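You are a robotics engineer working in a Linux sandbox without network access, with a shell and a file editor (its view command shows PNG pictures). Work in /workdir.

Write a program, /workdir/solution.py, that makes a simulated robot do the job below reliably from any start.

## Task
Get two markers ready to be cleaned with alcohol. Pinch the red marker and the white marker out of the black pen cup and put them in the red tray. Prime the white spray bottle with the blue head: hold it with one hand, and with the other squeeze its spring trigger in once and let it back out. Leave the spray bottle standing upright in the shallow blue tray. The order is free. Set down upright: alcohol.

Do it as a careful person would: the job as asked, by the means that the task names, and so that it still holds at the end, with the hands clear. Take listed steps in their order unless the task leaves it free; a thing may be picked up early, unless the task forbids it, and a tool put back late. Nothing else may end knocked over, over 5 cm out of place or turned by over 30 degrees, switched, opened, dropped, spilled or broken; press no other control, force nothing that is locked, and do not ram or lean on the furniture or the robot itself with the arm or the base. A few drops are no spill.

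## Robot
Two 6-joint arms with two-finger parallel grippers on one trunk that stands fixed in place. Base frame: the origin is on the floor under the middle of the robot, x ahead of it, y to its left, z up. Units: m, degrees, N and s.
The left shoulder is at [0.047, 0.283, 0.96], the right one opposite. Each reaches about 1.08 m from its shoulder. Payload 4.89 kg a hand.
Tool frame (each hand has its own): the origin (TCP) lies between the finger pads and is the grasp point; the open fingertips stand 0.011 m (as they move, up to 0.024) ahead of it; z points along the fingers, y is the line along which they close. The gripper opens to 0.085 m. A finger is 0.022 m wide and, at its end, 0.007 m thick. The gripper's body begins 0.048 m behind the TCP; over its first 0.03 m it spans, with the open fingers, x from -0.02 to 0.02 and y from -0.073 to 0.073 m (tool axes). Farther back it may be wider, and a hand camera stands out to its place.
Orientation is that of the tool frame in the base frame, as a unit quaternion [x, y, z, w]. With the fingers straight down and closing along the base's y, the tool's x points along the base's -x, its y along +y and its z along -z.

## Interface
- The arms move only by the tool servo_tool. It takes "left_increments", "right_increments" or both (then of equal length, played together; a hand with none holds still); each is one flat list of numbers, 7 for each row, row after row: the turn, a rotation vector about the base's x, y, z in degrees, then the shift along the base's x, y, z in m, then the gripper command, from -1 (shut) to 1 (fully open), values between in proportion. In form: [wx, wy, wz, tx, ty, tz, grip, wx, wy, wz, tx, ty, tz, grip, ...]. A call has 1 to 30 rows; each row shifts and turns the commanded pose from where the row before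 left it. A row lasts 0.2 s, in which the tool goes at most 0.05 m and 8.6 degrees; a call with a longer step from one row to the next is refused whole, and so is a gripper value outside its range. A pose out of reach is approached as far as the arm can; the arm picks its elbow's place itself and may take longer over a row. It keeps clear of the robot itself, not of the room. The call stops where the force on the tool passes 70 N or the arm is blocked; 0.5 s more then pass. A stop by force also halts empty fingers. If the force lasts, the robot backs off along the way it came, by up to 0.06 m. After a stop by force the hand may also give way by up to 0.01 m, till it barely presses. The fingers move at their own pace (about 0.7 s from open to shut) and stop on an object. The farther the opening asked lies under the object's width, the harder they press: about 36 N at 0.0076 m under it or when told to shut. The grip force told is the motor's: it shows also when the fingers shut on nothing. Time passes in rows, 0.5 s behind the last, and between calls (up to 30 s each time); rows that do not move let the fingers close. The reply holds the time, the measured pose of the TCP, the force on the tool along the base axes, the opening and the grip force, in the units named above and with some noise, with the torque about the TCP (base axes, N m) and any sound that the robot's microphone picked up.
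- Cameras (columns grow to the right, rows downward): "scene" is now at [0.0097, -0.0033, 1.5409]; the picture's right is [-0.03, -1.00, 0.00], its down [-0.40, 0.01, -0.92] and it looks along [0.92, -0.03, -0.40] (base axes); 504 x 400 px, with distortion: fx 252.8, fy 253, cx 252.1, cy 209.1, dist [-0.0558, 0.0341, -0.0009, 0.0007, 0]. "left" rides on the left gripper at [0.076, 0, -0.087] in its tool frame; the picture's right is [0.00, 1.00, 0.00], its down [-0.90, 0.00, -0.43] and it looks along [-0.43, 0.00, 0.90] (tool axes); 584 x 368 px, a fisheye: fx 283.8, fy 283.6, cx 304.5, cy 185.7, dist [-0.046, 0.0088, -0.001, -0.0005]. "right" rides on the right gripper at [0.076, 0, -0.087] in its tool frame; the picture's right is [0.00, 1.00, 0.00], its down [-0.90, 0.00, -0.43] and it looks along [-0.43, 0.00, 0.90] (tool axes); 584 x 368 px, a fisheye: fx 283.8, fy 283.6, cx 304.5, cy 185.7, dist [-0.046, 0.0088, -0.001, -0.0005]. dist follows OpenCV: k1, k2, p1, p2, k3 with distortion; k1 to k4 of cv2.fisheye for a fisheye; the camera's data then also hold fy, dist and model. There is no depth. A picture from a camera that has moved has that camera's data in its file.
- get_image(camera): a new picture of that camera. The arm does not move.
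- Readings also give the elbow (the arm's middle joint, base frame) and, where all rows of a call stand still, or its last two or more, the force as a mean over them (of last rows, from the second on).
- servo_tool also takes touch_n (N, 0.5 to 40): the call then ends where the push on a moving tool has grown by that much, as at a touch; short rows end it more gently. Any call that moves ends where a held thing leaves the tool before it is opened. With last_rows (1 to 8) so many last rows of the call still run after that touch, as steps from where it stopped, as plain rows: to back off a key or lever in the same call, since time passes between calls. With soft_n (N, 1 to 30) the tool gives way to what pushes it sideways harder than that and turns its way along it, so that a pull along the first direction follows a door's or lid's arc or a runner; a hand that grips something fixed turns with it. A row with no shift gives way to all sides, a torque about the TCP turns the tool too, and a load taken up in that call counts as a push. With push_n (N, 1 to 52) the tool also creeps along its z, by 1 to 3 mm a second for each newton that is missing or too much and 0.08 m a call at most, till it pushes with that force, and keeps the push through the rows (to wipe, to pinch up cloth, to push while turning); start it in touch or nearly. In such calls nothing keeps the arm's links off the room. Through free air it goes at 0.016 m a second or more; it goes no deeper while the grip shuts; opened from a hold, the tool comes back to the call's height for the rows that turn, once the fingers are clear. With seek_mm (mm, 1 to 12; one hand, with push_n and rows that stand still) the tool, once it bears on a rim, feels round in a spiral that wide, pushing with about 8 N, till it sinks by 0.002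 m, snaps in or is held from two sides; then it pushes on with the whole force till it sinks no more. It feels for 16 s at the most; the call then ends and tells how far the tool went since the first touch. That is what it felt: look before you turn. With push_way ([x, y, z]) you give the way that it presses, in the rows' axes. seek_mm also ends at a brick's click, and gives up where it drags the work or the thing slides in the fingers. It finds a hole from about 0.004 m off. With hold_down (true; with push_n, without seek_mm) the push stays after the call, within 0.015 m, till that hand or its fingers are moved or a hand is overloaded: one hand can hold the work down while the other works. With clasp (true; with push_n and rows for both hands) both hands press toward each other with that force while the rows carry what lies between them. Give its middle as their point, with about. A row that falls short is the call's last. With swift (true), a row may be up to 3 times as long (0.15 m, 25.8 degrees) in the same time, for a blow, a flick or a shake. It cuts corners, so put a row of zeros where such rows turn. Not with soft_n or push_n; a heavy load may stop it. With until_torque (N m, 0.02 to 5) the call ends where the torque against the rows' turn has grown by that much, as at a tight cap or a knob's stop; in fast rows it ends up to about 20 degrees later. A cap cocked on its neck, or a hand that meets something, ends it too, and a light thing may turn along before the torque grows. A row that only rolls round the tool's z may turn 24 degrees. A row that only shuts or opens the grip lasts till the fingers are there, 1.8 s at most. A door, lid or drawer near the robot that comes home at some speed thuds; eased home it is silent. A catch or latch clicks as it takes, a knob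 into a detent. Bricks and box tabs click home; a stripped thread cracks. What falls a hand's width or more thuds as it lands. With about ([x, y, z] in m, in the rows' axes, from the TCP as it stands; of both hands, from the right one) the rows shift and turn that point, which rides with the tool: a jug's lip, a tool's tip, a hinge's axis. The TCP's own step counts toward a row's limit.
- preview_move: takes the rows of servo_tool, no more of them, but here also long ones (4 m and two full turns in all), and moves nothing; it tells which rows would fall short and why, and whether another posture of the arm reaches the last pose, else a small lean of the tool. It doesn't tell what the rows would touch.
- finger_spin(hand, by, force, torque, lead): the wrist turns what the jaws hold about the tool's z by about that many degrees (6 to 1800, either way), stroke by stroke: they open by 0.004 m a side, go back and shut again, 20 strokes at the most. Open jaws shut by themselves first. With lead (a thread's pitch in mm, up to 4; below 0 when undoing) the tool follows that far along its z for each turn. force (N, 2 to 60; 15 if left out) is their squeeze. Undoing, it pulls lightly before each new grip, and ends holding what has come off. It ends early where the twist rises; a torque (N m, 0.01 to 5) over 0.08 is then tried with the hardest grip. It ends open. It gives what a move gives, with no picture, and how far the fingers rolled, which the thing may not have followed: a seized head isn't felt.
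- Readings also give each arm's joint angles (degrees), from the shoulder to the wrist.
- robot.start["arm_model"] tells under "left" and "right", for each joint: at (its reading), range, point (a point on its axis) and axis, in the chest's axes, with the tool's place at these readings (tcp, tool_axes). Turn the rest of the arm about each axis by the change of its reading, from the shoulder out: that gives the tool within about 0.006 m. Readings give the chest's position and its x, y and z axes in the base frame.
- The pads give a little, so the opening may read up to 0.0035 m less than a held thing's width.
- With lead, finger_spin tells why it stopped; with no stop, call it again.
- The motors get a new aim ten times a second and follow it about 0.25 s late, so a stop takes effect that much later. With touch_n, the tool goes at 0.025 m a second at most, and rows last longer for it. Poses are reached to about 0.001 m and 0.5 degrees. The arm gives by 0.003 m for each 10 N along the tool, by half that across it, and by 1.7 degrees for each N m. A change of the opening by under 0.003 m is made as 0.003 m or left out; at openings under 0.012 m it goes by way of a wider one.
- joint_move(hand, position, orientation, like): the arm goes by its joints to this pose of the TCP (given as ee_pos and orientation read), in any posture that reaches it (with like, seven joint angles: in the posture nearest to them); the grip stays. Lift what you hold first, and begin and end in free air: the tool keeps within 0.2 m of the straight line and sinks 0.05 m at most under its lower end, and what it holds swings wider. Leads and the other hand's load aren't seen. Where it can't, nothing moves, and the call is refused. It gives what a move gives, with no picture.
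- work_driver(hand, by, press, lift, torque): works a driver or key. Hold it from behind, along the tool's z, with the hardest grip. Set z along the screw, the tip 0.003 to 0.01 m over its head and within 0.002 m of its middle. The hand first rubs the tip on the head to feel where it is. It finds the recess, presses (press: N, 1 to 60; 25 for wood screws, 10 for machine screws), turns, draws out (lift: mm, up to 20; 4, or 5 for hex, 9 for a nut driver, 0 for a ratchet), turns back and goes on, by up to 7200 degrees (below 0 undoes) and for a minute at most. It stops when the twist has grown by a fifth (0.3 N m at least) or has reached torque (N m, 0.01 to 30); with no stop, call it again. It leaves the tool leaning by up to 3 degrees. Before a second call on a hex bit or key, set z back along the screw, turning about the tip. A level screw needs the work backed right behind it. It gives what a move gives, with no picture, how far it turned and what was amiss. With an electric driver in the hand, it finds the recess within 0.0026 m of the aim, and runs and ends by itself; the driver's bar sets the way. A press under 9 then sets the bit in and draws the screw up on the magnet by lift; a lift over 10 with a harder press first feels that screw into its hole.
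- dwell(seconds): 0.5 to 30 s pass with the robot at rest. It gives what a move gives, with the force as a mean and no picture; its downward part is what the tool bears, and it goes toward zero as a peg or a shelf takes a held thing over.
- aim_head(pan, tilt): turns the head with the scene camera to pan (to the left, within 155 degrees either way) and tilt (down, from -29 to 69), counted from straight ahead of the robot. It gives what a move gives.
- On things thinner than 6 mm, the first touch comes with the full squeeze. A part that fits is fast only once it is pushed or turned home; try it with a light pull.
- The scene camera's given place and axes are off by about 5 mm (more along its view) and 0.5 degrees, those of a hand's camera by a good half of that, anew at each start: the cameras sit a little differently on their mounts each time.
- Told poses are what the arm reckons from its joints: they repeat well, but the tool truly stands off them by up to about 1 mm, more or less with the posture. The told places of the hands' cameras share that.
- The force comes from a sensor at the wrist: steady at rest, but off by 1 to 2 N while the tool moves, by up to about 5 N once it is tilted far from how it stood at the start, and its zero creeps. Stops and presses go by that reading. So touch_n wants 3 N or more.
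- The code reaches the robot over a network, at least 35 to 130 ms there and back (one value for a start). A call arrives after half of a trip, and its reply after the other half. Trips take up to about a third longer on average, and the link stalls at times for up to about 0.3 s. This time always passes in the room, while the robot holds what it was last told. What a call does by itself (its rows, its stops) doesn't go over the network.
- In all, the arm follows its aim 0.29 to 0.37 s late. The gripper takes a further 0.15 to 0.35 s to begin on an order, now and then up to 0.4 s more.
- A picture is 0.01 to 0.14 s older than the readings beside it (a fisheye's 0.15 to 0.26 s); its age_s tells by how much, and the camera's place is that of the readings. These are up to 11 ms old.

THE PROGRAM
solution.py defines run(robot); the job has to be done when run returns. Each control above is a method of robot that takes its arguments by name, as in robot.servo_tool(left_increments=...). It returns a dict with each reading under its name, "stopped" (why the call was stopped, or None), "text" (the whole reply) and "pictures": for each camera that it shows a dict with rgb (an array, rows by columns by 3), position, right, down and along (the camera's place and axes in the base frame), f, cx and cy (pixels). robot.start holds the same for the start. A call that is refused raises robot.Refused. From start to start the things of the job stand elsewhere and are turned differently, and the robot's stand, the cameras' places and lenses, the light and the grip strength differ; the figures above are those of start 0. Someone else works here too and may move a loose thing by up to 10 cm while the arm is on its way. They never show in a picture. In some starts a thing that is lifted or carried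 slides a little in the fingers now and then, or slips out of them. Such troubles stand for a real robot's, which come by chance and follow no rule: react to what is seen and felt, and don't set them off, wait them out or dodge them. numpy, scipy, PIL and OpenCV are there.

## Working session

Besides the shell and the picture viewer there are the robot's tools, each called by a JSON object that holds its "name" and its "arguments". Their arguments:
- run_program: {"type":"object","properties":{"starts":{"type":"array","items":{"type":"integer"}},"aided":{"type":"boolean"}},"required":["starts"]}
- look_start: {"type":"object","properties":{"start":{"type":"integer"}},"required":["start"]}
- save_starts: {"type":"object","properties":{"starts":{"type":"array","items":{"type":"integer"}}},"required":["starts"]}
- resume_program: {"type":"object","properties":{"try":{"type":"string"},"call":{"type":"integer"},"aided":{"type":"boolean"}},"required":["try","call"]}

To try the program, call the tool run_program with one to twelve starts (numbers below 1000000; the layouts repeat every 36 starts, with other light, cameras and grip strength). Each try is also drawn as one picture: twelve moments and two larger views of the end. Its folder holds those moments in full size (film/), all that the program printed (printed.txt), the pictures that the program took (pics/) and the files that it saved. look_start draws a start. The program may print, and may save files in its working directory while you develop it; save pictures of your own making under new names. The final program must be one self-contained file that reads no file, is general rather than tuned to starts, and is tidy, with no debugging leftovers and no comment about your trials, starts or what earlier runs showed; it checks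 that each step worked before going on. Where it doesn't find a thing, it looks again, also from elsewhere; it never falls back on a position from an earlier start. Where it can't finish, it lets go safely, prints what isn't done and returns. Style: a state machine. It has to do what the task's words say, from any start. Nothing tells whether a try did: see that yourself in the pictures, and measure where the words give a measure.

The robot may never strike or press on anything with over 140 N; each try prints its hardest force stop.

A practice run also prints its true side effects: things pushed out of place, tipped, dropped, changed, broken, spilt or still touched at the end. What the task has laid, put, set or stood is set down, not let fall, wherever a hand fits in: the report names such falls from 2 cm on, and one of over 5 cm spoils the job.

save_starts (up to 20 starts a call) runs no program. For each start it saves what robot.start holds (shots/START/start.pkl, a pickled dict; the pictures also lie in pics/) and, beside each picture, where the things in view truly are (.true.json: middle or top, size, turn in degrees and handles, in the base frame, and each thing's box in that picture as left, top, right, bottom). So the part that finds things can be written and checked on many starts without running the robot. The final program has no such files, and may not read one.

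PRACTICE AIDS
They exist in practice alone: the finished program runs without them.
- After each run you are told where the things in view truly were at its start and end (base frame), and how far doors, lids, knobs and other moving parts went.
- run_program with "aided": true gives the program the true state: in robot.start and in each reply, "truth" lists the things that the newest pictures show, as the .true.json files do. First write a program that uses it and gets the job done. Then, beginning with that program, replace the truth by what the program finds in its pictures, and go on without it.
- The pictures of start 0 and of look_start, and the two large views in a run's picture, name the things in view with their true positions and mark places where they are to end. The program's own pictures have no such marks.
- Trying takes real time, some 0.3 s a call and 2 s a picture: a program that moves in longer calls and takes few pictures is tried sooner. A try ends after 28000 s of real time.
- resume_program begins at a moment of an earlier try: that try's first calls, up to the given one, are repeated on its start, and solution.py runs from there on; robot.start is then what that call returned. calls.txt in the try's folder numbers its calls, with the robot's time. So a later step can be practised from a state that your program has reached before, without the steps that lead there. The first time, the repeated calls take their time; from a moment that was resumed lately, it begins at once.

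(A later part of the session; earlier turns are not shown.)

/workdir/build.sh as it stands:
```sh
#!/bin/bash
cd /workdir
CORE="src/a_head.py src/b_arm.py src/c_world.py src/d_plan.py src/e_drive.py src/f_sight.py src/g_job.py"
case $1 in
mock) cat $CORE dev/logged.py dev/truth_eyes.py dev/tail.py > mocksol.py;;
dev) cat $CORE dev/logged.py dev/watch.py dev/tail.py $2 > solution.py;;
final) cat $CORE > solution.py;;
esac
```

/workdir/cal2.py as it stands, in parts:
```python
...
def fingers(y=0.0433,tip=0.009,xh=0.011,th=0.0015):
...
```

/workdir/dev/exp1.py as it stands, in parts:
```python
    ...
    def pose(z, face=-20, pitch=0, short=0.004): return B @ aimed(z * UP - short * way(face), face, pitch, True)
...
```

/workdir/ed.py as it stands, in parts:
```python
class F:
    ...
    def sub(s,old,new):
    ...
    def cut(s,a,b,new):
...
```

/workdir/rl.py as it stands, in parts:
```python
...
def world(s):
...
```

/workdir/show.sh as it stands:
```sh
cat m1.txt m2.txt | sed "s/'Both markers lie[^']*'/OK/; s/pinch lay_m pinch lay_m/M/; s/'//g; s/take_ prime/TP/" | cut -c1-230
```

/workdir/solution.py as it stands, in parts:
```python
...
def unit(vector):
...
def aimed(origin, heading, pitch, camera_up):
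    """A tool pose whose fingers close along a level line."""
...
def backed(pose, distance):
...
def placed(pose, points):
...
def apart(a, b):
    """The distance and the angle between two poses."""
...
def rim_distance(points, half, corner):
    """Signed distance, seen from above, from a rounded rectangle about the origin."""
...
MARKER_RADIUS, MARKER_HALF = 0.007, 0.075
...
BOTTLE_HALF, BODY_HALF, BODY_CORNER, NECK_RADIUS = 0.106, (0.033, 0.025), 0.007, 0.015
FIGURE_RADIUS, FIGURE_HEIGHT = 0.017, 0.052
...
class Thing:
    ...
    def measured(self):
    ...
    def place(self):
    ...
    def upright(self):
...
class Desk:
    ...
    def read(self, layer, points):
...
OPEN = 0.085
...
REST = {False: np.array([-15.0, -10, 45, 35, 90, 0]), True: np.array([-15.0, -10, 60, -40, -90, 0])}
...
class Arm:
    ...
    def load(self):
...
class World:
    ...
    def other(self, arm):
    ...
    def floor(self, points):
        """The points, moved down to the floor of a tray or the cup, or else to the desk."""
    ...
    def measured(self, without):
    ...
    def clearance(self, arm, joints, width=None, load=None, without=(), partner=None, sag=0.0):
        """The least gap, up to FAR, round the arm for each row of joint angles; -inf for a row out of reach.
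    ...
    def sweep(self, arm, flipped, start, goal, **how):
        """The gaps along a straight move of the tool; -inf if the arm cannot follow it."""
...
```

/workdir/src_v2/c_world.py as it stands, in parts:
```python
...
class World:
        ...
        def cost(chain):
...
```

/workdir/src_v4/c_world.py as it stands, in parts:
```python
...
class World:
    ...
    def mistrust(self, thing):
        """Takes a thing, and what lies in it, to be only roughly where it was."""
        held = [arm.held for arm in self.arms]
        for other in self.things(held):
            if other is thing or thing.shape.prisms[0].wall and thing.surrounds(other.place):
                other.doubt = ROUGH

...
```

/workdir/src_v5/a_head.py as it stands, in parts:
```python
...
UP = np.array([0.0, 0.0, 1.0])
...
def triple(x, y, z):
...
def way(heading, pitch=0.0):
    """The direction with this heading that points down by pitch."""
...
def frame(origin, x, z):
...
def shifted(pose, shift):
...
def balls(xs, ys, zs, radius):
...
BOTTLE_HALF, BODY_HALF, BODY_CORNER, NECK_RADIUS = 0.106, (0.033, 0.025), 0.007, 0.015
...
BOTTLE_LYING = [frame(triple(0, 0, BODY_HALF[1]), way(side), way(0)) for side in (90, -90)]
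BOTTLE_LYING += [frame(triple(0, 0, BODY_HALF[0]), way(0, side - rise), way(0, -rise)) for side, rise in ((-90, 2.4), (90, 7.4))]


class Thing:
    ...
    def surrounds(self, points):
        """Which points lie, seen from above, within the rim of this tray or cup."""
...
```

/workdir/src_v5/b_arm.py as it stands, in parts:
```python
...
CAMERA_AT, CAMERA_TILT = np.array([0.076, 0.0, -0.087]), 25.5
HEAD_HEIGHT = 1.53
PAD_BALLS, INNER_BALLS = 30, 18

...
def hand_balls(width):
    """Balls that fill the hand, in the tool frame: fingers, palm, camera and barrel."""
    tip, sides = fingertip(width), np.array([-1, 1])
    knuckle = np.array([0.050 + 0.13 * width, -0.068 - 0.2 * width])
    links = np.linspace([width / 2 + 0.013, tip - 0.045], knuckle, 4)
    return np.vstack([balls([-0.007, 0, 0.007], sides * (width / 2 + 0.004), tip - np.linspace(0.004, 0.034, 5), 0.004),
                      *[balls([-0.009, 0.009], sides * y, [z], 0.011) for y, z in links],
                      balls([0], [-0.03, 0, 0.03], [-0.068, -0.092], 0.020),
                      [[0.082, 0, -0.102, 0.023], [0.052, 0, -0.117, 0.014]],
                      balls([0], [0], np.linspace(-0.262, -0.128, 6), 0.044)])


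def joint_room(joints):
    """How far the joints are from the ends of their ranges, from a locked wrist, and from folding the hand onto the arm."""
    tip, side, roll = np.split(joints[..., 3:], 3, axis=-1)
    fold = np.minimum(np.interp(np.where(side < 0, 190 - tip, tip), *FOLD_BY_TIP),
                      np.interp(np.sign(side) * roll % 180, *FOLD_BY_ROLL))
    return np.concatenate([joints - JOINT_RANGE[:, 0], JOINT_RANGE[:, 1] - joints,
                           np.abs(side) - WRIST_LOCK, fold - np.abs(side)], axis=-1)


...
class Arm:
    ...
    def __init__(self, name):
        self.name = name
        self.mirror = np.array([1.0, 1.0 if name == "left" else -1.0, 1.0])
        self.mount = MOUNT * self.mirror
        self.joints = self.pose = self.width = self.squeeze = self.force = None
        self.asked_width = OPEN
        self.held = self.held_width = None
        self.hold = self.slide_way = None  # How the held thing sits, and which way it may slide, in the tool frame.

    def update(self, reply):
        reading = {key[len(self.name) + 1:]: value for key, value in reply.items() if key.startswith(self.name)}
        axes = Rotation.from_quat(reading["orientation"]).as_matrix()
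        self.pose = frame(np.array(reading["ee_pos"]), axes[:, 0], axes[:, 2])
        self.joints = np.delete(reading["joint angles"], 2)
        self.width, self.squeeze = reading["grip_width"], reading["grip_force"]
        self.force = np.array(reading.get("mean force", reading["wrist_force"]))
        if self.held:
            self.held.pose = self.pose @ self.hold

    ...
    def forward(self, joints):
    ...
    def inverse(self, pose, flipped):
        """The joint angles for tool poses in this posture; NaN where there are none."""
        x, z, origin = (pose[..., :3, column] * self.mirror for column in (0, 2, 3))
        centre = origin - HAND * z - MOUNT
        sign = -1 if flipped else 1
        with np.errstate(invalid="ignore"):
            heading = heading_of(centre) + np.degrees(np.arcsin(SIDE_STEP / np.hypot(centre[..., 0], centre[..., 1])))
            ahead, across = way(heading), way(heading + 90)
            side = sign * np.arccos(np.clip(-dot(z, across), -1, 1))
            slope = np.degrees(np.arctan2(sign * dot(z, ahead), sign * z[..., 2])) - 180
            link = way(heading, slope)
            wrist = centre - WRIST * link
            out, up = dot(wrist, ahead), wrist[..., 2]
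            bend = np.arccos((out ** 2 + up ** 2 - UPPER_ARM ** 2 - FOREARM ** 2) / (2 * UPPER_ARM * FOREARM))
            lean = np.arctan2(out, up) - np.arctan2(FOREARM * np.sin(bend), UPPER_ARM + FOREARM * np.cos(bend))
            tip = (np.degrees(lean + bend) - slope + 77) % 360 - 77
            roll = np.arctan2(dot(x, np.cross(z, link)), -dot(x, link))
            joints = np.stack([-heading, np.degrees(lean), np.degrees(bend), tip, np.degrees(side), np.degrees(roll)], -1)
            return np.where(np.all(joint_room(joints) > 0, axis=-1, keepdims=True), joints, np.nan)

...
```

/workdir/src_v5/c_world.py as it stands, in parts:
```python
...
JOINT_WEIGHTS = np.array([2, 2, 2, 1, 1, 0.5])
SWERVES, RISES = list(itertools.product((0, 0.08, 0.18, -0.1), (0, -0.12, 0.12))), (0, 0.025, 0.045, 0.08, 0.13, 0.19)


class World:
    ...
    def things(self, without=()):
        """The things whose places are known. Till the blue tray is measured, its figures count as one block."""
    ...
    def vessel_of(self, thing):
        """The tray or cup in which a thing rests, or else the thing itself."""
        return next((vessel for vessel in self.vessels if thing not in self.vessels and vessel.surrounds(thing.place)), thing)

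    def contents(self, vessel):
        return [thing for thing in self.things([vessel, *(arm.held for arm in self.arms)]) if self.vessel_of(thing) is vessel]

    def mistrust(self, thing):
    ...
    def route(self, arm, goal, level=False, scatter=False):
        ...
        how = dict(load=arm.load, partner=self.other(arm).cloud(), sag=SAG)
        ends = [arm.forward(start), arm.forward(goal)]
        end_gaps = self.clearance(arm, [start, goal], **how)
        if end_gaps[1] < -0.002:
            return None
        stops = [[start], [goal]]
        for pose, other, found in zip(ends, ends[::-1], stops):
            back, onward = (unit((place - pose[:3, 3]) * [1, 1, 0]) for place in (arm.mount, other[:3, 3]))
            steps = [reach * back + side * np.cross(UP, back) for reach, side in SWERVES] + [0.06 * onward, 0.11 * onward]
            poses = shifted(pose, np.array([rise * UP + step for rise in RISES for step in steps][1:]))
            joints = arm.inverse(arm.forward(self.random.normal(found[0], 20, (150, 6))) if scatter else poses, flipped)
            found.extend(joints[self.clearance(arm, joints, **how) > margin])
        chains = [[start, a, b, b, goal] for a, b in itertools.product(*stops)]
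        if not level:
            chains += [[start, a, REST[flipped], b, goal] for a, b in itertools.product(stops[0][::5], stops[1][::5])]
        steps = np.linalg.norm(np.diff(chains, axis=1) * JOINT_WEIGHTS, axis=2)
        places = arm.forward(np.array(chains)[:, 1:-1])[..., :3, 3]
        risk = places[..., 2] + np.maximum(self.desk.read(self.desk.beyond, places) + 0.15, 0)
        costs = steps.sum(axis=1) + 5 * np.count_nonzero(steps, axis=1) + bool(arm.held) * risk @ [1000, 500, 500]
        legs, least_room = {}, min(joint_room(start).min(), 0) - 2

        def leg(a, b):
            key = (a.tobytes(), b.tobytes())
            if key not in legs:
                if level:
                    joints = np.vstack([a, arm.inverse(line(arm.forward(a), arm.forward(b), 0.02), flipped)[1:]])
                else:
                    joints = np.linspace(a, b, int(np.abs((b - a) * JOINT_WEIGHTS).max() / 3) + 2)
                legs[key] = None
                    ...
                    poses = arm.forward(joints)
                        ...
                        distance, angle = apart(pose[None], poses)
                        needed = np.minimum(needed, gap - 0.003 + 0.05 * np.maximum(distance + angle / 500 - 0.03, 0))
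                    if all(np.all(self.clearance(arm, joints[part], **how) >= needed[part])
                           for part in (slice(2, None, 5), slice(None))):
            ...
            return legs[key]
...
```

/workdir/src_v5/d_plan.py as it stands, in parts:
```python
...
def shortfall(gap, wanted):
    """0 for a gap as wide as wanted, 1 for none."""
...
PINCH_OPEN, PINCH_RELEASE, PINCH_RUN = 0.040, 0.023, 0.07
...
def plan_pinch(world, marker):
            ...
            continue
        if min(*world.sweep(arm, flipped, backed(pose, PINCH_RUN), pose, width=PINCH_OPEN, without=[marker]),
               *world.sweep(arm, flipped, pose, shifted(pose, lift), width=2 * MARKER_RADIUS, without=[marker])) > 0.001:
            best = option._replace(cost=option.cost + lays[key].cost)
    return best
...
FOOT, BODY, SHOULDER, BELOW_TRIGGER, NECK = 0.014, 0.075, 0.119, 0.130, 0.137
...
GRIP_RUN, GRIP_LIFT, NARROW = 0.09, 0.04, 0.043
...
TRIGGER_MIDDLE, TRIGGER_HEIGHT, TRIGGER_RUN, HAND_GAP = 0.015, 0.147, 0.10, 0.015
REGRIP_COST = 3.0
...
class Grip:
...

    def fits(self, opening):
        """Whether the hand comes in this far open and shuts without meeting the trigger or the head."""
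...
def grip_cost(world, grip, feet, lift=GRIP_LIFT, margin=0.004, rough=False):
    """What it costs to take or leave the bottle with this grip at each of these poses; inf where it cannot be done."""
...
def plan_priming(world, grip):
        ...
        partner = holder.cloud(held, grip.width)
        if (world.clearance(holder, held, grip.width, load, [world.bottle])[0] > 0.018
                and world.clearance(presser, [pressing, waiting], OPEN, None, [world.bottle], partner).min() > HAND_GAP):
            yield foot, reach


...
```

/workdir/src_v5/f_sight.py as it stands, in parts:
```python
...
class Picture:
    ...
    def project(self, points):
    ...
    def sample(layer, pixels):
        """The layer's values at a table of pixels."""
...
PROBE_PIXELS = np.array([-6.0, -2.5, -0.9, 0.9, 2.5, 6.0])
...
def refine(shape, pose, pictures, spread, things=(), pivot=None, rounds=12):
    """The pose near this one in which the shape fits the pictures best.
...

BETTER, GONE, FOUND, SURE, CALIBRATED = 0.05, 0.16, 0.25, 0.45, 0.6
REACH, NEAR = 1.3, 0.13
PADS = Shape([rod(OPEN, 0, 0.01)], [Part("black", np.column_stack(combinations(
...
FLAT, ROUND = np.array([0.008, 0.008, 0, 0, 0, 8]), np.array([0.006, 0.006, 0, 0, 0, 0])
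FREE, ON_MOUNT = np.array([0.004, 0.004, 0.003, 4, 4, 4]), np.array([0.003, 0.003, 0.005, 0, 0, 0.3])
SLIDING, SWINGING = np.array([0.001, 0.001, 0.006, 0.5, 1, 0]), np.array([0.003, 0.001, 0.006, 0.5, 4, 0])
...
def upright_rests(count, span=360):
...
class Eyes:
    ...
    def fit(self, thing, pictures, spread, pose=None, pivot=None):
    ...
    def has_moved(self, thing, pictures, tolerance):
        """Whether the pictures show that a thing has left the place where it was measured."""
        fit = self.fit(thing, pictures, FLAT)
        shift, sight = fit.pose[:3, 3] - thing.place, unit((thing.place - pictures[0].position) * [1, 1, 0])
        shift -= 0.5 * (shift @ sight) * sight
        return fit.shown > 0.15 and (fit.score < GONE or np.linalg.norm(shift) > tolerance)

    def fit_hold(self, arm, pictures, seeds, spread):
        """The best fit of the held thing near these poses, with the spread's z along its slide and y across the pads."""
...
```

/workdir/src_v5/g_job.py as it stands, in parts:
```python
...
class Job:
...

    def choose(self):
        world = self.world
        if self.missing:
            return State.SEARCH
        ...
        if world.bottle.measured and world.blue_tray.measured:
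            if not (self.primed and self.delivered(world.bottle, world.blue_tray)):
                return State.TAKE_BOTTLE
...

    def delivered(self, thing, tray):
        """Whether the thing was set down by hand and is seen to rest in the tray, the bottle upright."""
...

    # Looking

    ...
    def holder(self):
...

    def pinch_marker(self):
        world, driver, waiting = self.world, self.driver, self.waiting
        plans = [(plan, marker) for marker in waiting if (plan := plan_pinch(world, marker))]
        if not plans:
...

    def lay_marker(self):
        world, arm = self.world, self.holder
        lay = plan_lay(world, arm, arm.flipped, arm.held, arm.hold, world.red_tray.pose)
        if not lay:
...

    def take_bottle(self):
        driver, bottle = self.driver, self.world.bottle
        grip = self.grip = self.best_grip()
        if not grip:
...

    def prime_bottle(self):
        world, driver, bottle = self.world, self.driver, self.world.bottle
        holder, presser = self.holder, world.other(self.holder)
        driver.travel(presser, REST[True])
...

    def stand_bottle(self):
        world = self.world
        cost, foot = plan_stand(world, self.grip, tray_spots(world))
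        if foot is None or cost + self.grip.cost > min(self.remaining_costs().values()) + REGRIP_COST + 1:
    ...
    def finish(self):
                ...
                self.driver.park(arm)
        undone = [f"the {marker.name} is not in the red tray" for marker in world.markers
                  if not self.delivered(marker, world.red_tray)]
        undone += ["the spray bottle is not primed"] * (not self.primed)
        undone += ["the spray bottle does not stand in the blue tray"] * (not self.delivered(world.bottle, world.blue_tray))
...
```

```bash
cd /workdir && python3 - <<'E'
from ed import F
with F('src/a_head.py') as f:
    f.sub('''BOTTLE_LYING += [frame(triple(0, 0, BODY_HALF[0]), way(0, side - rise), way(0, -rise)) for side, rise in ((-90, 2.4), (90, 7.4))]''',
'''BOTTLE_LYING += [frame(triple(0, 0, BODY_HALF[0]), way(0, side - rise), way(0, -rise))
                 for side, rise in ((-90, 2.4), (90, 7.4))]''')
with F('src/b_arm.py') as f:
    f.sub("HEAD_HEIGHT = 1.53\n","")
    f.sub("self.joints = self.pose = self.width = self.squeeze = self.force = None","self.joints = self.pose = self.width = None")
    f.sub('''        self.width, self.squeeze = reading["grip_width"], reading["grip_force"]
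        self.force = np.array(reading.get("mean force", reading["wrist_force"]))
''','''        self.width = reading["grip_width"]
''')
    f.sub('''    return np.vstack([balls([-0.007, 0, 0.007], sides * (width / 2 + 0.004), tip - np.linspace(0.004, 0.034, 5), 0.004),
                      *[balls''','''    pads = balls([-0.007, 0, 0.007], sides * (width / 2 + 0.004), tip - np.linspace(0.004, 0.034, 5), 0.004)
    return np.vstack([pads,
                      *[balls''')
    f.sub('"""How far the joints are from the ends of their ranges, from a locked wrist, and from folding the hand onto the arm."""',
          '"""How far the joints are from their ends, from a locked wrist, and from folding the hand onto the arm."""')
    f.sub('''            joints = np.stack([-heading, np.degrees(lean), np.degrees(bend), tip, np.degrees(side), np.degrees(roll)], -1)
''','''            joints = np.stack([-heading, *np.degrees([lean, bend]), tip, *np.degrees([side, roll])], axis=-1)
''')
with F('src/c_world.py') as f:
    f.sub('''SWERVES, RISES = list(itertools.product((0, 0.08, 0.18, -0.1), (0, -0.12, 0.12))), (0, 0.025, 0.045, 0.08, 0.13, 0.19)
''','''SWERVES = list(itertools.product((0, 0.08, 0.18, -0.1), (0, -0.12, 0.12)))
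RISES = (0, 0.025, 0.045, 0.08, 0.13, 0.19)
''')
    f.sub('''        return next((vessel for vessel in self.vessels if thing not in self.vessels and vessel.surrounds(thing.place)), thing)
''','''        if thing in self.vessels:
            return thing
        return next((vessel for vessel in self.vessels if vessel.surrounds(thing.place)), thing)
''')
    f.sub('''        return [thing for thing in self.things([vessel, *(arm.held for arm in self.arms)]) if self.vessel_of(thing) is vessel]
''','''        held = [arm.held for arm in self.arms]
        return [thing for thing in self.things([vessel, *held]) if self.vessel_of(thing) is vessel]
''')
    f.sub('''            steps = [reach * back + side * np.cross(UP, back) for reach, side in SWERVES] + [0.06 * onward, 0.11 * onward]
            poses = shifted(pose, np.array([rise * UP + step for rise in RISES for step in steps][1:]))
            joints = arm.inverse(arm.forward(self.random.normal(found[0], 20, (150, 6))) if scatter else poses, flipped)
''','''            steps = [reach * back + side * np.cross(UP, back) for reach, side in SWERVES]
            steps += [0.06 * onward, 0.11 * onward]
            poses = shifted(pose, np.array([rise * UP + step for rise in RISES for step in steps][1:]))
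            if scatter:
                poses = arm.forward(self.random.normal(found[0], 20, (150, 6)))
            joints = arm.inverse(poses, flipped)
''')
    f.sub('''                        needed = np.minimum(needed, gap - 0.003 + 0.05 * np.maximum(distance + angle / 500 - 0.03, 0))
''','''                        away = np.maximum(distance + angle / 500 - 0.03, 0)
                        needed = np.minimum(needed, gap - 0.003 + 0.05 * away)
''')
    f.s=f.s.rstrip('\n')+'\n\n\n'
E
./build.sh final; awk 'length>120{print NR": "$0}' solution.py
```

```text
637:         cost += 6 * shortfall(np.maximum(gaps, 0), 0.05) + 5 * shortfall(np.abs(sight @ holder.forward(path[-1])[:3, 1]), 0.8)
642:         travel = np.linalg.norm(np.nan_to_num(joints - (arm.joints if flipped == arm.flipped else REST[flipped])), axis=1)
737:                *world.sweep(arm, flipped, pose, shifted(pose, lift), width=2 * MARKER_RADIUS, without=[marker])) > 0.001:
765:         self.pose = self.first_pose = aimed(height * UP - short * way(face), face, pitch, camera_up if self.fetches else flipped)
768:         self.cost = {FOOT: 1.0, BODY: 0.0, SHOULDER: 2.0, NECK: 1.0}[height] + 0.3 * (face % 180 != 0) + 0.1 * (face == 180)
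770:         self.opening = next((opening for opening in (OPEN, NARROW) if opening > self.width and self.fits(opening)), None)
848:             gap = np.minimum(gap, rim_distance((figure - middles) @ turn[:3, :3], BODY_HALF, BODY_CORNER) - FIGURE_RADIUS)
895:         options += [(cost[i], raised[i], reach, [rows[i] for rows in joints]) for i in np.flatnonzero(np.isfinite(cost))]
901:                 and world.clearance(presser, [pressing, waiting], OPEN, None, [world.bottle], partner).min() > HAND_GAP):
911:         next_costs = {taker: taker.cost for taker in next_costs if not taker.flipped and (rest @ taker.pose)[2, 2] < -0.7}
914:     distance = sum(apart(thing.pose[None], feet)[0] for thing in (world.bottle, world.blue_tray) if thing.pose is not None)
921:     totals = np.array([cost + next_costs[taker] + 2 * grip_cost(world, taker, feet, 0.05, rough=True) for taker in takers])
1203:         probes = points[:, None] + np.clip(pixel * PROBE_PIXELS, -0.006, 0.006)[..., None] * unit(np.cross(edge, points))[:, None]
1257:         likely = sum(picture.sample(hint, picture.project(middles[None]))[0] > 0.3 for picture, hint in zip(pictures, hints))
1299:     origin = axis * MARKER_HALF * np.where(tilt[:, None] < 45, 1, UP) + MARKER_RADIUS * np.sin(np.radians(tilt))[:, None] * UP
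1340:         return refine(thing.shape, thing.pose if pose is None else pose, pictures, spread, self.world.measured(thing), pivot)
1352:             return [(rests, places, FLAT) for rests in (upright_rests(18), *lying)] + [(np.vstack(lying)[::2], places, FREE)]
1400:             if fit.score * fit.shown > 0.17 and all(other.distance(fit.pose[:3, 3] + 0.01 * UP) > 0.01 for other in world.measured(None)):
1412:         """The best fit of the held thing near these poses, with the spread's z along its slide and y across the pads."""
1421:         """For each turn about the fingers' closing line, the best pose of the held thing anywhere between the fingers."""
1432:         slid = self.fit_hold(arm, pictures, [shifted(thing.pose, slide * down) for slide in (0, 0.02, 0.04, 0.065, 0.09)], SLIDING)
1503:         return [marker for marker in self.world.markers if marker.measured and not self.delivered(marker, self.world.red_tray)]
1520:         return (thing in self.set_down and thing.measured and np.all(tray.surrounds(placed(thing.pose, thing.shape.load[:, :3])))
1606:         markers = [marker for marker in world.things() if marker in world.markers and np.linalg.norm(world.floor(marker.place) - place) < 0.06]
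1623:         """The number of the first of these tool poses to which the held thing can be carried, and the legs that lead there."""
1649:         """Whether the held thing has slid in the fingers. A view from another side makes sure, and tells how it sits."""
1681:         """Opens the hand and draws it back. Where the bottle has slid, the fingers first come out from under its head."""
1861:         undone += ["the spray bottle does not stand in the blue tray"] * (not self.delivered(world.bottle, world.blue_tray))
```

```bash
cd /workdir && python3 - <<'E'
from ed import F
with F('src/d_plan.py') as f:
    f.sub('''        cost += 6 * shortfall(np.maximum(gaps, 0), 0.05) + 5 * shortfall(np.abs(sight @ holder.forward(path[-1])[:3, 1]), 0.8)
''','''        cost += 6 * shortfall(np.maximum(gaps, 0), 0.05)
        cost += 5 * shortfall(np.abs(sight @ holder.forward(path[-1])[:3, 1]), 0.8)
''')
    f.sub('''        travel = np.linalg.norm(np.nan_to_num(joints - (arm.joints if flipped == arm.flipped else REST[flipped])), axis=1)
''','''        start = arm.joints if flipped == arm.flipped else REST[flipped]
        travel = np.linalg.norm(np.nan_to_num(joints - start), axis=1)
''')
    f.sub('''        if min(*world.sweep(arm, flipped, backed(pose, PINCH_RUN), pose, width=PINCH_OPEN, without=[marker]),
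               *world.sweep(arm, flipped, pose, shifted(pose, lift), width=2 * MARKER_RADIUS, without=[marker])) > 0.001:
''','''        way_in = world.sweep(arm, flipped, backed(pose, PINCH_RUN), pose, width=PINCH_OPEN, without=[marker])
        way_out = world.sweep(arm, flipped, pose, shifted(pose, lift), width=2 * MARKER_RADIUS, without=[marker])
        if min(*way_in, *way_out) > 0.001:
''')
    f.sub('''        self.pose = self.first_pose = aimed(height * UP - short * way(face), face, pitch, camera_up if self.fetches else flipped)
''','''        camera_up = camera_up if self.fetches else flipped
        self.pose = self.first_pose = aimed(height * UP - short * way(face), face, pitch, camera_up)
''')
    f.cut('''        self.cost = {FOOT: 1.0''','''    def fits(''','''        self.opening = next((width for width in (OPEN, NARROW) if width > self.width and self.fits(width)), None)
        self.cost = {FOOT: 1.0, BODY: 0.0, SHOULDER: 2.0, NECK: 1.0}[height]
        self.cost += 0.3 * (face % 180 != 0) + 0.1 * (face == 180) + 0.6 * (not flipped) + abs(pitch) / 100
        self.cost += 50 * max(short - 0.008, 0) + 2.5 * (self.opening == NARROW) + REGRIP_COST * self.fetches

''')
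    f.sub('''            gap = np.minimum(gap, rim_distance((figure - middles) @ turn[:3, :3], BODY_HALF, BODY_CORNER) - FIGURE_RADIUS)
''','''            seen_from_bottle = (figure - middles) @ turn[:3, :3]
            gap = np.minimum(gap, rim_distance(seen_from_bottle, BODY_HALF, BODY_CORNER) - FIGURE_RADIUS)
''')
    f.sub('''        options += [(cost[i], raised[i], reach, [rows[i] for rows in joints]) for i in np.flatnonzero(np.isfinite(cost))]
''','''        options += [(cost[i], raised[i], reach, [rows[i] for rows in joints])
                    for i in np.flatnonzero(np.isfinite(cost))]
''')
    f.sub('''        if (world.clearance(holder, held, grip.width, load, [world.bottle])[0] > 0.018
                and world.clearance(presser, [pressing, waiting], OPEN, None, [world.bottle], partner).min() > HAND_GAP):
            yield foot, reach
''','''        if world.clearance(holder, held, grip.width, load, [world.bottle])[0] > 0.018:
            if world.clearance(presser, [pressing, waiting], OPEN, None, [world.bottle], partner).min() > HAND_GAP:
                yield foot, reach
''')
    f.sub('''        next_costs = {taker: taker.cost for taker in next_costs if not taker.flipped and (rest @ taker.pose)[2, 2] < -0.7}
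''','''        next_costs = {taker: taker.cost for taker in next_costs
                      if not taker.flipped and (rest @ taker.pose)[2, 2] < -0.7}
''')
    f.sub('''    distance = sum(apart(thing.pose[None], feet)[0] for thing in (world.bottle, world.blue_tray) if thing.pose is not None)
''','''    ends = [thing.pose for thing in (world.bottle, world.blue_tray) if thing.pose is not None]
    distance = sum(apart(end[None], feet)[0] for end in ends)
''')
    f.sub('''    totals = np.array([cost + next_costs[taker] + 2 * grip_cost(world, taker, feet, 0.05, rough=True) for taker in takers])
''','''    totals = cost + [next_costs[taker] + 2 * grip_cost(world, taker, feet, 0.05, rough=True) for taker in takers]
''')
with F('src/f_sight.py') as f:
    f.sub('''        probes = points[:, None] + np.clip(pixel * PROBE_PIXELS, -0.006, 0.006)[..., None] * unit(np.cross(edge, points))[:, None]
''','''        outward = unit(np.cross(edge, points))
        probes = points[:, None] + np.clip(pixel * PROBE_PIXELS, -0.006, 0.006)[..., None] * outward[:, None]
''')
    f.sub('''        likely = sum(picture.sample(hint, picture.project(middles[None]))[0] > 0.3 for picture, hint in zip(pictures, hints))
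''','''        likely = sum(picture.sample(hint, picture.project(middles[None]))[0] > 0.3
                     for picture, hint in zip(pictures, hints))
''')
    f.sub('''    origin = axis * MARKER_HALF * np.where(tilt[:, None] < 45, 1, UP) + MARKER_RADIUS * np.sin(np.radians(tilt))[:, None] * UP
    return frame(origin, way(heading, tilt), axis)
''','''    origin = axis * MARKER_HALF * np.where(tilt[:, None] < 45, 1, UP)
    return frame(origin + MARKER_RADIUS * np.sin(np.radians(tilt))[:, None] * UP, way(heading, tilt), axis)
''')
    f.sub('''        return refine(thing.shape, thing.pose if pose is None else pose, pictures, spread, self.world.measured(thing), pivot)
''','''        pose = thing.pose if pose is None else pose
        return refine(thing.shape, pose, pictures, spread, self.world.measured(thing), pivot)
''')
    f.sub('''            return [(rests, places, FLAT) for rests in (upright_rests(18), *lying)] + [(np.vstack(lying)[::2], places, FREE)]
''','''            level = [(rests, places, FLAT) for rests in (upright_rests(18), *lying)]
            return level + [(np.vstack(lying)[::2], places, FREE)]
''')
    f.sub('''            if fit.score * fit.shown > 0.17 and all(other.distance(fit.pose[:3, 3] + 0.01 * UP) > 0.01 for other in world.measured(None)):
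''','''            stands_free = all(other.distance(fit.pose[:3, 3] + 0.01 * UP) > 0.01 for other in world.measured(None))
            if fit.score * fit.shown > 0.17 and stands_free:
''')
    f.sub('"""The best fit of the held thing near these poses, with the spread\'s z along its slide and y across the pads."""',
          '"""The best fit of the held thing near these poses; the spread\'s z is along its slide, y across the pads."""')
    f.sub('"""For each turn about the fingers\' closing line, the best pose of the held thing anywhere between the fingers."""',
          '"""For each turn about the fingers\' closing line, the best pose of the held thing anywhere between them."""')
    f.sub('''        slid = self.fit_hold(arm, pictures, [shifted(thing.pose, slide * down) for slide in (0, 0.02, 0.04, 0.065, 0.09)], SLIDING)
''','''        seeds = [shifted(thing.pose, slide * down) for slide in (0, 0.02, 0.04, 0.065, 0.09)]
        slid = self.fit_hold(arm, pictures, seeds, SLIDING)
''')
    f.sub('''BETTER, GONE, FOUND, SURE, CALIBRATED = 0.05, 0.16, 0.25, 0.45, 0.6
''','''BETTER, GONE, FOUND, PLAIN, SURE, CALIBRATED = 0.05, 0.16, 0.25, 0.4, 0.45, 0.6
''')
    f.sub('''        """Whether the pictures show that a thing has left the place where it was measured."""
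''','''        """Whether the pictures show that a thing has left its place. From close by, a vessel has to show plainly."""
        least = PLAIN if thing in self.world.vessels and pictures[0].fisheye else GONE
''')
    f.sub("(fit.score < GONE or","(fit.score < least or")
    f.s=f.s.rstrip('\n')+'\n\n\n'
with F('src/g_job.py') as f:
    f.sub('''        return [marker for marker in self.world.markers if marker.measured and not self.delivered(marker, self.world.red_tray)]
''','''        return [marker for marker in self.world.markers if marker.measured and not self.delivered(marker)]
''')
    f.sub('''            if not (self.primed and self.delivered(world.bottle, world.blue_tray)):''','''            if not (self.primed and self.delivered(world.bottle)):''')
    f.cut('''    def delivered(self, thing, tray):''','''    # Looking''','''    def delivered(self, thing):
        """Whether the thing was set down by hand and is seen to rest in its tray, the bottle upright."""
        bottle = thing is self.world.bottle
        if thing not in self.set_down or not thing.measured or bottle and not thing.upright:
            return False
        tray = self.world.blue_tray if bottle else self.world.red_tray
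        return np.all(tray.surrounds(placed(thing.pose, thing.shape.load[:, :3])))

''')
    f.sub('''        markers = [marker for marker in world.things() if marker in world.markers and np.linalg.norm(world.floor(marker.place) - place) < 0.06]
''','''        markers = [marker for marker in world.things()
                   if marker in world.markers and np.linalg.norm(world.floor(marker.place) - place) < 0.06]
''')
    f.sub('"""The number of the first of these tool poses to which the held thing can be carried, and the legs that lead there."""',
          '"""The number of the first of these tool poses to which the held thing can be carried, and the legs to it."""')
    f.sub('"""Whether the held thing has slid in the fingers. A view from another side makes sure, and tells how it sits."""',
          '"""Whether the held thing has slid in the fingers. A second side view makes sure, and tells how it sits."""')
    f.sub('"""Opens the hand and draws it back. Where the bottle has slid, the fingers first come out from under its head."""',
          '"""Opens the hand and draws it back. If the bottle has slid, the fingers first sink from under its head."""')
    f.sub('''        undone = [f"the {marker.name} is not in the red tray" for marker in world.markers
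                  if not self.delivered(marker, world.red_tray)]
''','''        undone = [f"the {marker.name} is not in the red tray" for marker in world.markers if not self.delivered(marker)]
''')
    f.sub("(not self.delivered(world.bottle, world.blue_tray))","(not self.delivered(world.bottle))")
    f.sub('''    def choose(self):
''','''    def choose(self):
        """Takes the next step of the job, from what is seen to be done."""
''')
    f.sub('''    def pinch_marker(self):
''','''    def pinch_marker(self):
        """Pinches the marker that is easiest to get at, and draws it up clear of the cup."""
''')
    f.sub('''    def lay_marker(self):
''','''    def lay_marker(self):
        """Lays the held marker flat on the floor of the red tray."""
''')
    f.sub('''    def take_bottle(self):
''','''    def take_bottle(self):
        """Grips the bottle and lifts it."""
''')
    f.sub('''    def prime_bottle(self):
''','''    def prime_bottle(self):
        """Holds the bottle low over the desk, while the other hand squeezes the trigger once and lets it back out."""
''')
    f.sub('''    def stand_bottle(self):
''','''    def stand_bottle(self):
        """Stands the held bottle where the blue tray has the most room."""
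''')
E
grep -n "delivered" dev/*.py mock.py src/*.py; ./build.sh final; awk 'length>120{print NR": "$0}' solution.py; python3 - <<'E'
import re
s=open('/workdir/solution.py').read()
print(re.findall(r'.{0,30}\n\n\n\n+.{0,30}',s))
print([m for m in re.findall(r'(\n*)(# -----.*)(\n*)',s) if len(m[0])!=3 or len(m[2])!=2])
print(repr(s[-60:]))
E
cat all.sh
```

```text
src/g_job.py:62:        return [marker for marker in self.world.markers if marker.measured and not self.delivered(marker)]
src/g_job.py:74:            if not (self.primed and self.delivered(world.bottle)):
src/g_job.py:78:    def delivered(self, thing):
src/g_job.py:427:        undone = [f"the {marker.name} is not in the red tray" for marker in world.markers if not self.delivered(marker)]
src/g_job.py:429:        undone += ["the spray bottle does not stand in the blue tray"] * (not self.delivered(world.bottle))
[]
[]
'   return State.DONE\n\n\ndef run(robot):\n    Job(robot).run()\n'
export OMP_NUM_THREADS=1; (python3 mock.py $(seq 0 17) > m1.txt & python3 mock.py $(seq 18 35) > m2.txt; wait); bash show.sh
```

```bash
cd /workdir && ./build.sh mock && time bash all.sh 2>&1 | tail -42 | cut -c1-150; ./build.sh final; grep -n -i "truth\|open(\|pickle\|np.load\|np.save\|imwrite\|debug\|start [0-9]\|trial" solution.py | head
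```

```text
0  12s robot 383s M TP stand finis [gripr75/180, OK, m:h0.22,e-0.28 a:h0.11,e-0.15]
1  13s robot 398s M TP stand finis [gripr75/180, OK, m:h0.22,e-0.28 a:h0.09,e-0.17]
2  15s robot 459s M take_ put_a TP stand finis [gripr75/90, gripr75/0, OK, m:h0.26,e-0.10 a:h0.11,e-0.20]
3  21s robot 430s M TP stand put_a take_ stand finis [gripr75/0, gripr137/-45, OK, m:h0.22,e-0.09 a:h0.11,e-0.30]
4  14s robot 448s M take_ put_a TP stand finis [gripl137/-165, gripr75/180, OK, m:h0.22,e-0.23 a:h0.07,e-0.23]
5  24s robot 520s M take_ put_a TP stand put_a take_ stand finis [gripr137/-165, gripr75/180, gripr75/-90, OK, m:h0.22,e-0.24 a:h0.07,e-0.30]
6  27s robot 533s M take_ put_a TP stand put_a take_ stand finis [gripr75/-90, gripr75/0, gripr137/-45, OK, m:h0.24,e-0.10 a:h0.07,e-0.21]
7  14s robot 431s M take_ put_a TP stand finis [gripl75/90, gripr75/180, OK, m:h0.24,e-0.21 a:h0.07,e-0.19]
8  11s robot 375s M TP stand finis [gripr75/180, OK, m:h0.22,e-0.15 a:h0.09,e-0.14]
9  21s robot 456s M TP stand put_a take_ stand finis [gripr75/0, gripr75/90, OK, m:h0.22,e-0.24 a:h0.09,e-0.14]
10  15s robot 430s M take_ put_a TP stand finis [gripr137/15, gripr75/0, OK, m:h0.22,e-0.07 a:h0.11,e-0.12]
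11  16s robot 478s M take_ put_a TP stand finis [gripl137/-60, gripl75/0, OK, m:h0.22,e-0.17 a:h0.17,e-0.17]
12  22s robot 535s M take_ put_a TP stand put_a take_ stand finis [gripr75/180, gripr75/180, gripr75/-90, OK, m:h0.22,e-0.21 a:h0.17,e-0.14]
13  16s robot 462s M take_ put_a TP stand finis [gripl137/180, gripr75/180, OK, m:h0.22,e-0.28 a:h0.09,e-0.12]
14  11s robot 350s M TP stand finis [gripr75/180, OK, m:h0.22,e-0.28 a:h0.09,e-0.17]
15  21s robot 447s M TP stand put_a take_ stand finis [gripr75/180, gripr75/-90, OK, m:h0.22,e-0.16 a:h0.11,e-0.27]
16  19s robot 436s M TP stand put_a take_ stand finis [gripl75/180, gripr75/-90, OK, m:h0.22,e-0.13 a:h0.11,e-0.15]
17  10s robot 362s M TP stand finis [gripr75/180, OK, m:h0.24,e-0.26 a:h0.11,e-0.35]
18  25s robot 441s M TP stand put_a take_ stand finis [gripr75/0, gripr137/-45, OK, m:h0.22,e-0.22 a:h0.07,e-0.17]
19  14s robot 457s M take_ put_a TP stand finis [gripr75/0, gripr75/0, OK, m:h0.22,e-0.26 a:h0.11,e-0.21]
20  15s robot 448s M take_ put_a TP stand finis [gripr75/0, gripr75/0, OK, m:h0.24,e-0.12 a:h0.07,e-0.27]
21  14s robot 455s M take_ put_a TP stand finis [gripr75/-90, gripr75/0, OK, m:h0.22,e-0.16 a:h0.11,e-0.27]
22  11s robot 365s M TP stand finis [gripr75/180, OK, m:h0.22,e-0.28 a:h0.09,e-0.30]
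23  13s robot 454s M take_ put_a TP stand finis [gripr75/90, gripr75/0, OK, m:h0.22,e-0.28 a:h0.11,e-0.24]
24  13s robot 357s M TP stand finis [gripr75/0, OK, m:h0.22,e-0.09 a:h0.11,e-0.16]
25  15s robot 442s M take_ put_a TP stand finis [gripr75/-90, gripr75/0, OK, m:h0.24,e-0.23 a:h0.09,e-0.31]
26  13s robot 433s M take_ put_a TP stand finis [gripr75/-90, gripr75/180, OK, m:h0.22,e-0.27 a:h0.07,e-0.22]
27  16s robot 469s M take_ put_a TP stand finis [gripr75/-90, gripl75/180, OK, m:h0.22,e-0.07 a:h0.11,e-0.12]
28  14s robot 466s M take_ put_a TP stand finis [gripr75/-90, gripr75/0, OK, m:h0.22,e-0.24 a:h0.07,e-0.23]
29  19s robot 446s M TP stand put_a take_ stand finis [gripl75/0, gripr75/90, OK, m:h0.22,e-0.17 a:h0.07,e-0.28]
30  13s robot 481s M take_ put_a TP stand finis [gripr75/90, gripr75/0, OK, m:h0.24,e-0.28 a:h0.11,e-0.15]
31  11s robot 362s M TP stand finis [gripr75/0, OK, m:h0.22,e-0.28 a:h0.11,e-0.28]
32  12s robot 381s M TP stand finis [gripr75/0, OK, m:h0.22,e-0.23 a:h0.07,e-0.20]
33  15s robot 469s M take_ put_a TP stand finis [gripr75/90, gripl75/0, OK, m:h0.22,e-0.28 a:h0.11,e-0.18]
34  20s robot 446s M TP stand put_a take_ stand finis [gripr75/180, gripr75/90, OK, m:h0.22,e-0.18 a:h0.11,e-0.26]
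35  15s robot 477s M take_ put_a TP stand finis [gripr75/-90, gripl75/180, OK, m:h0.22,e-0.28 a:h0.11,e-0.14]
real	5m4.597s
user	9m18.236s
sys	0m7.595s
```

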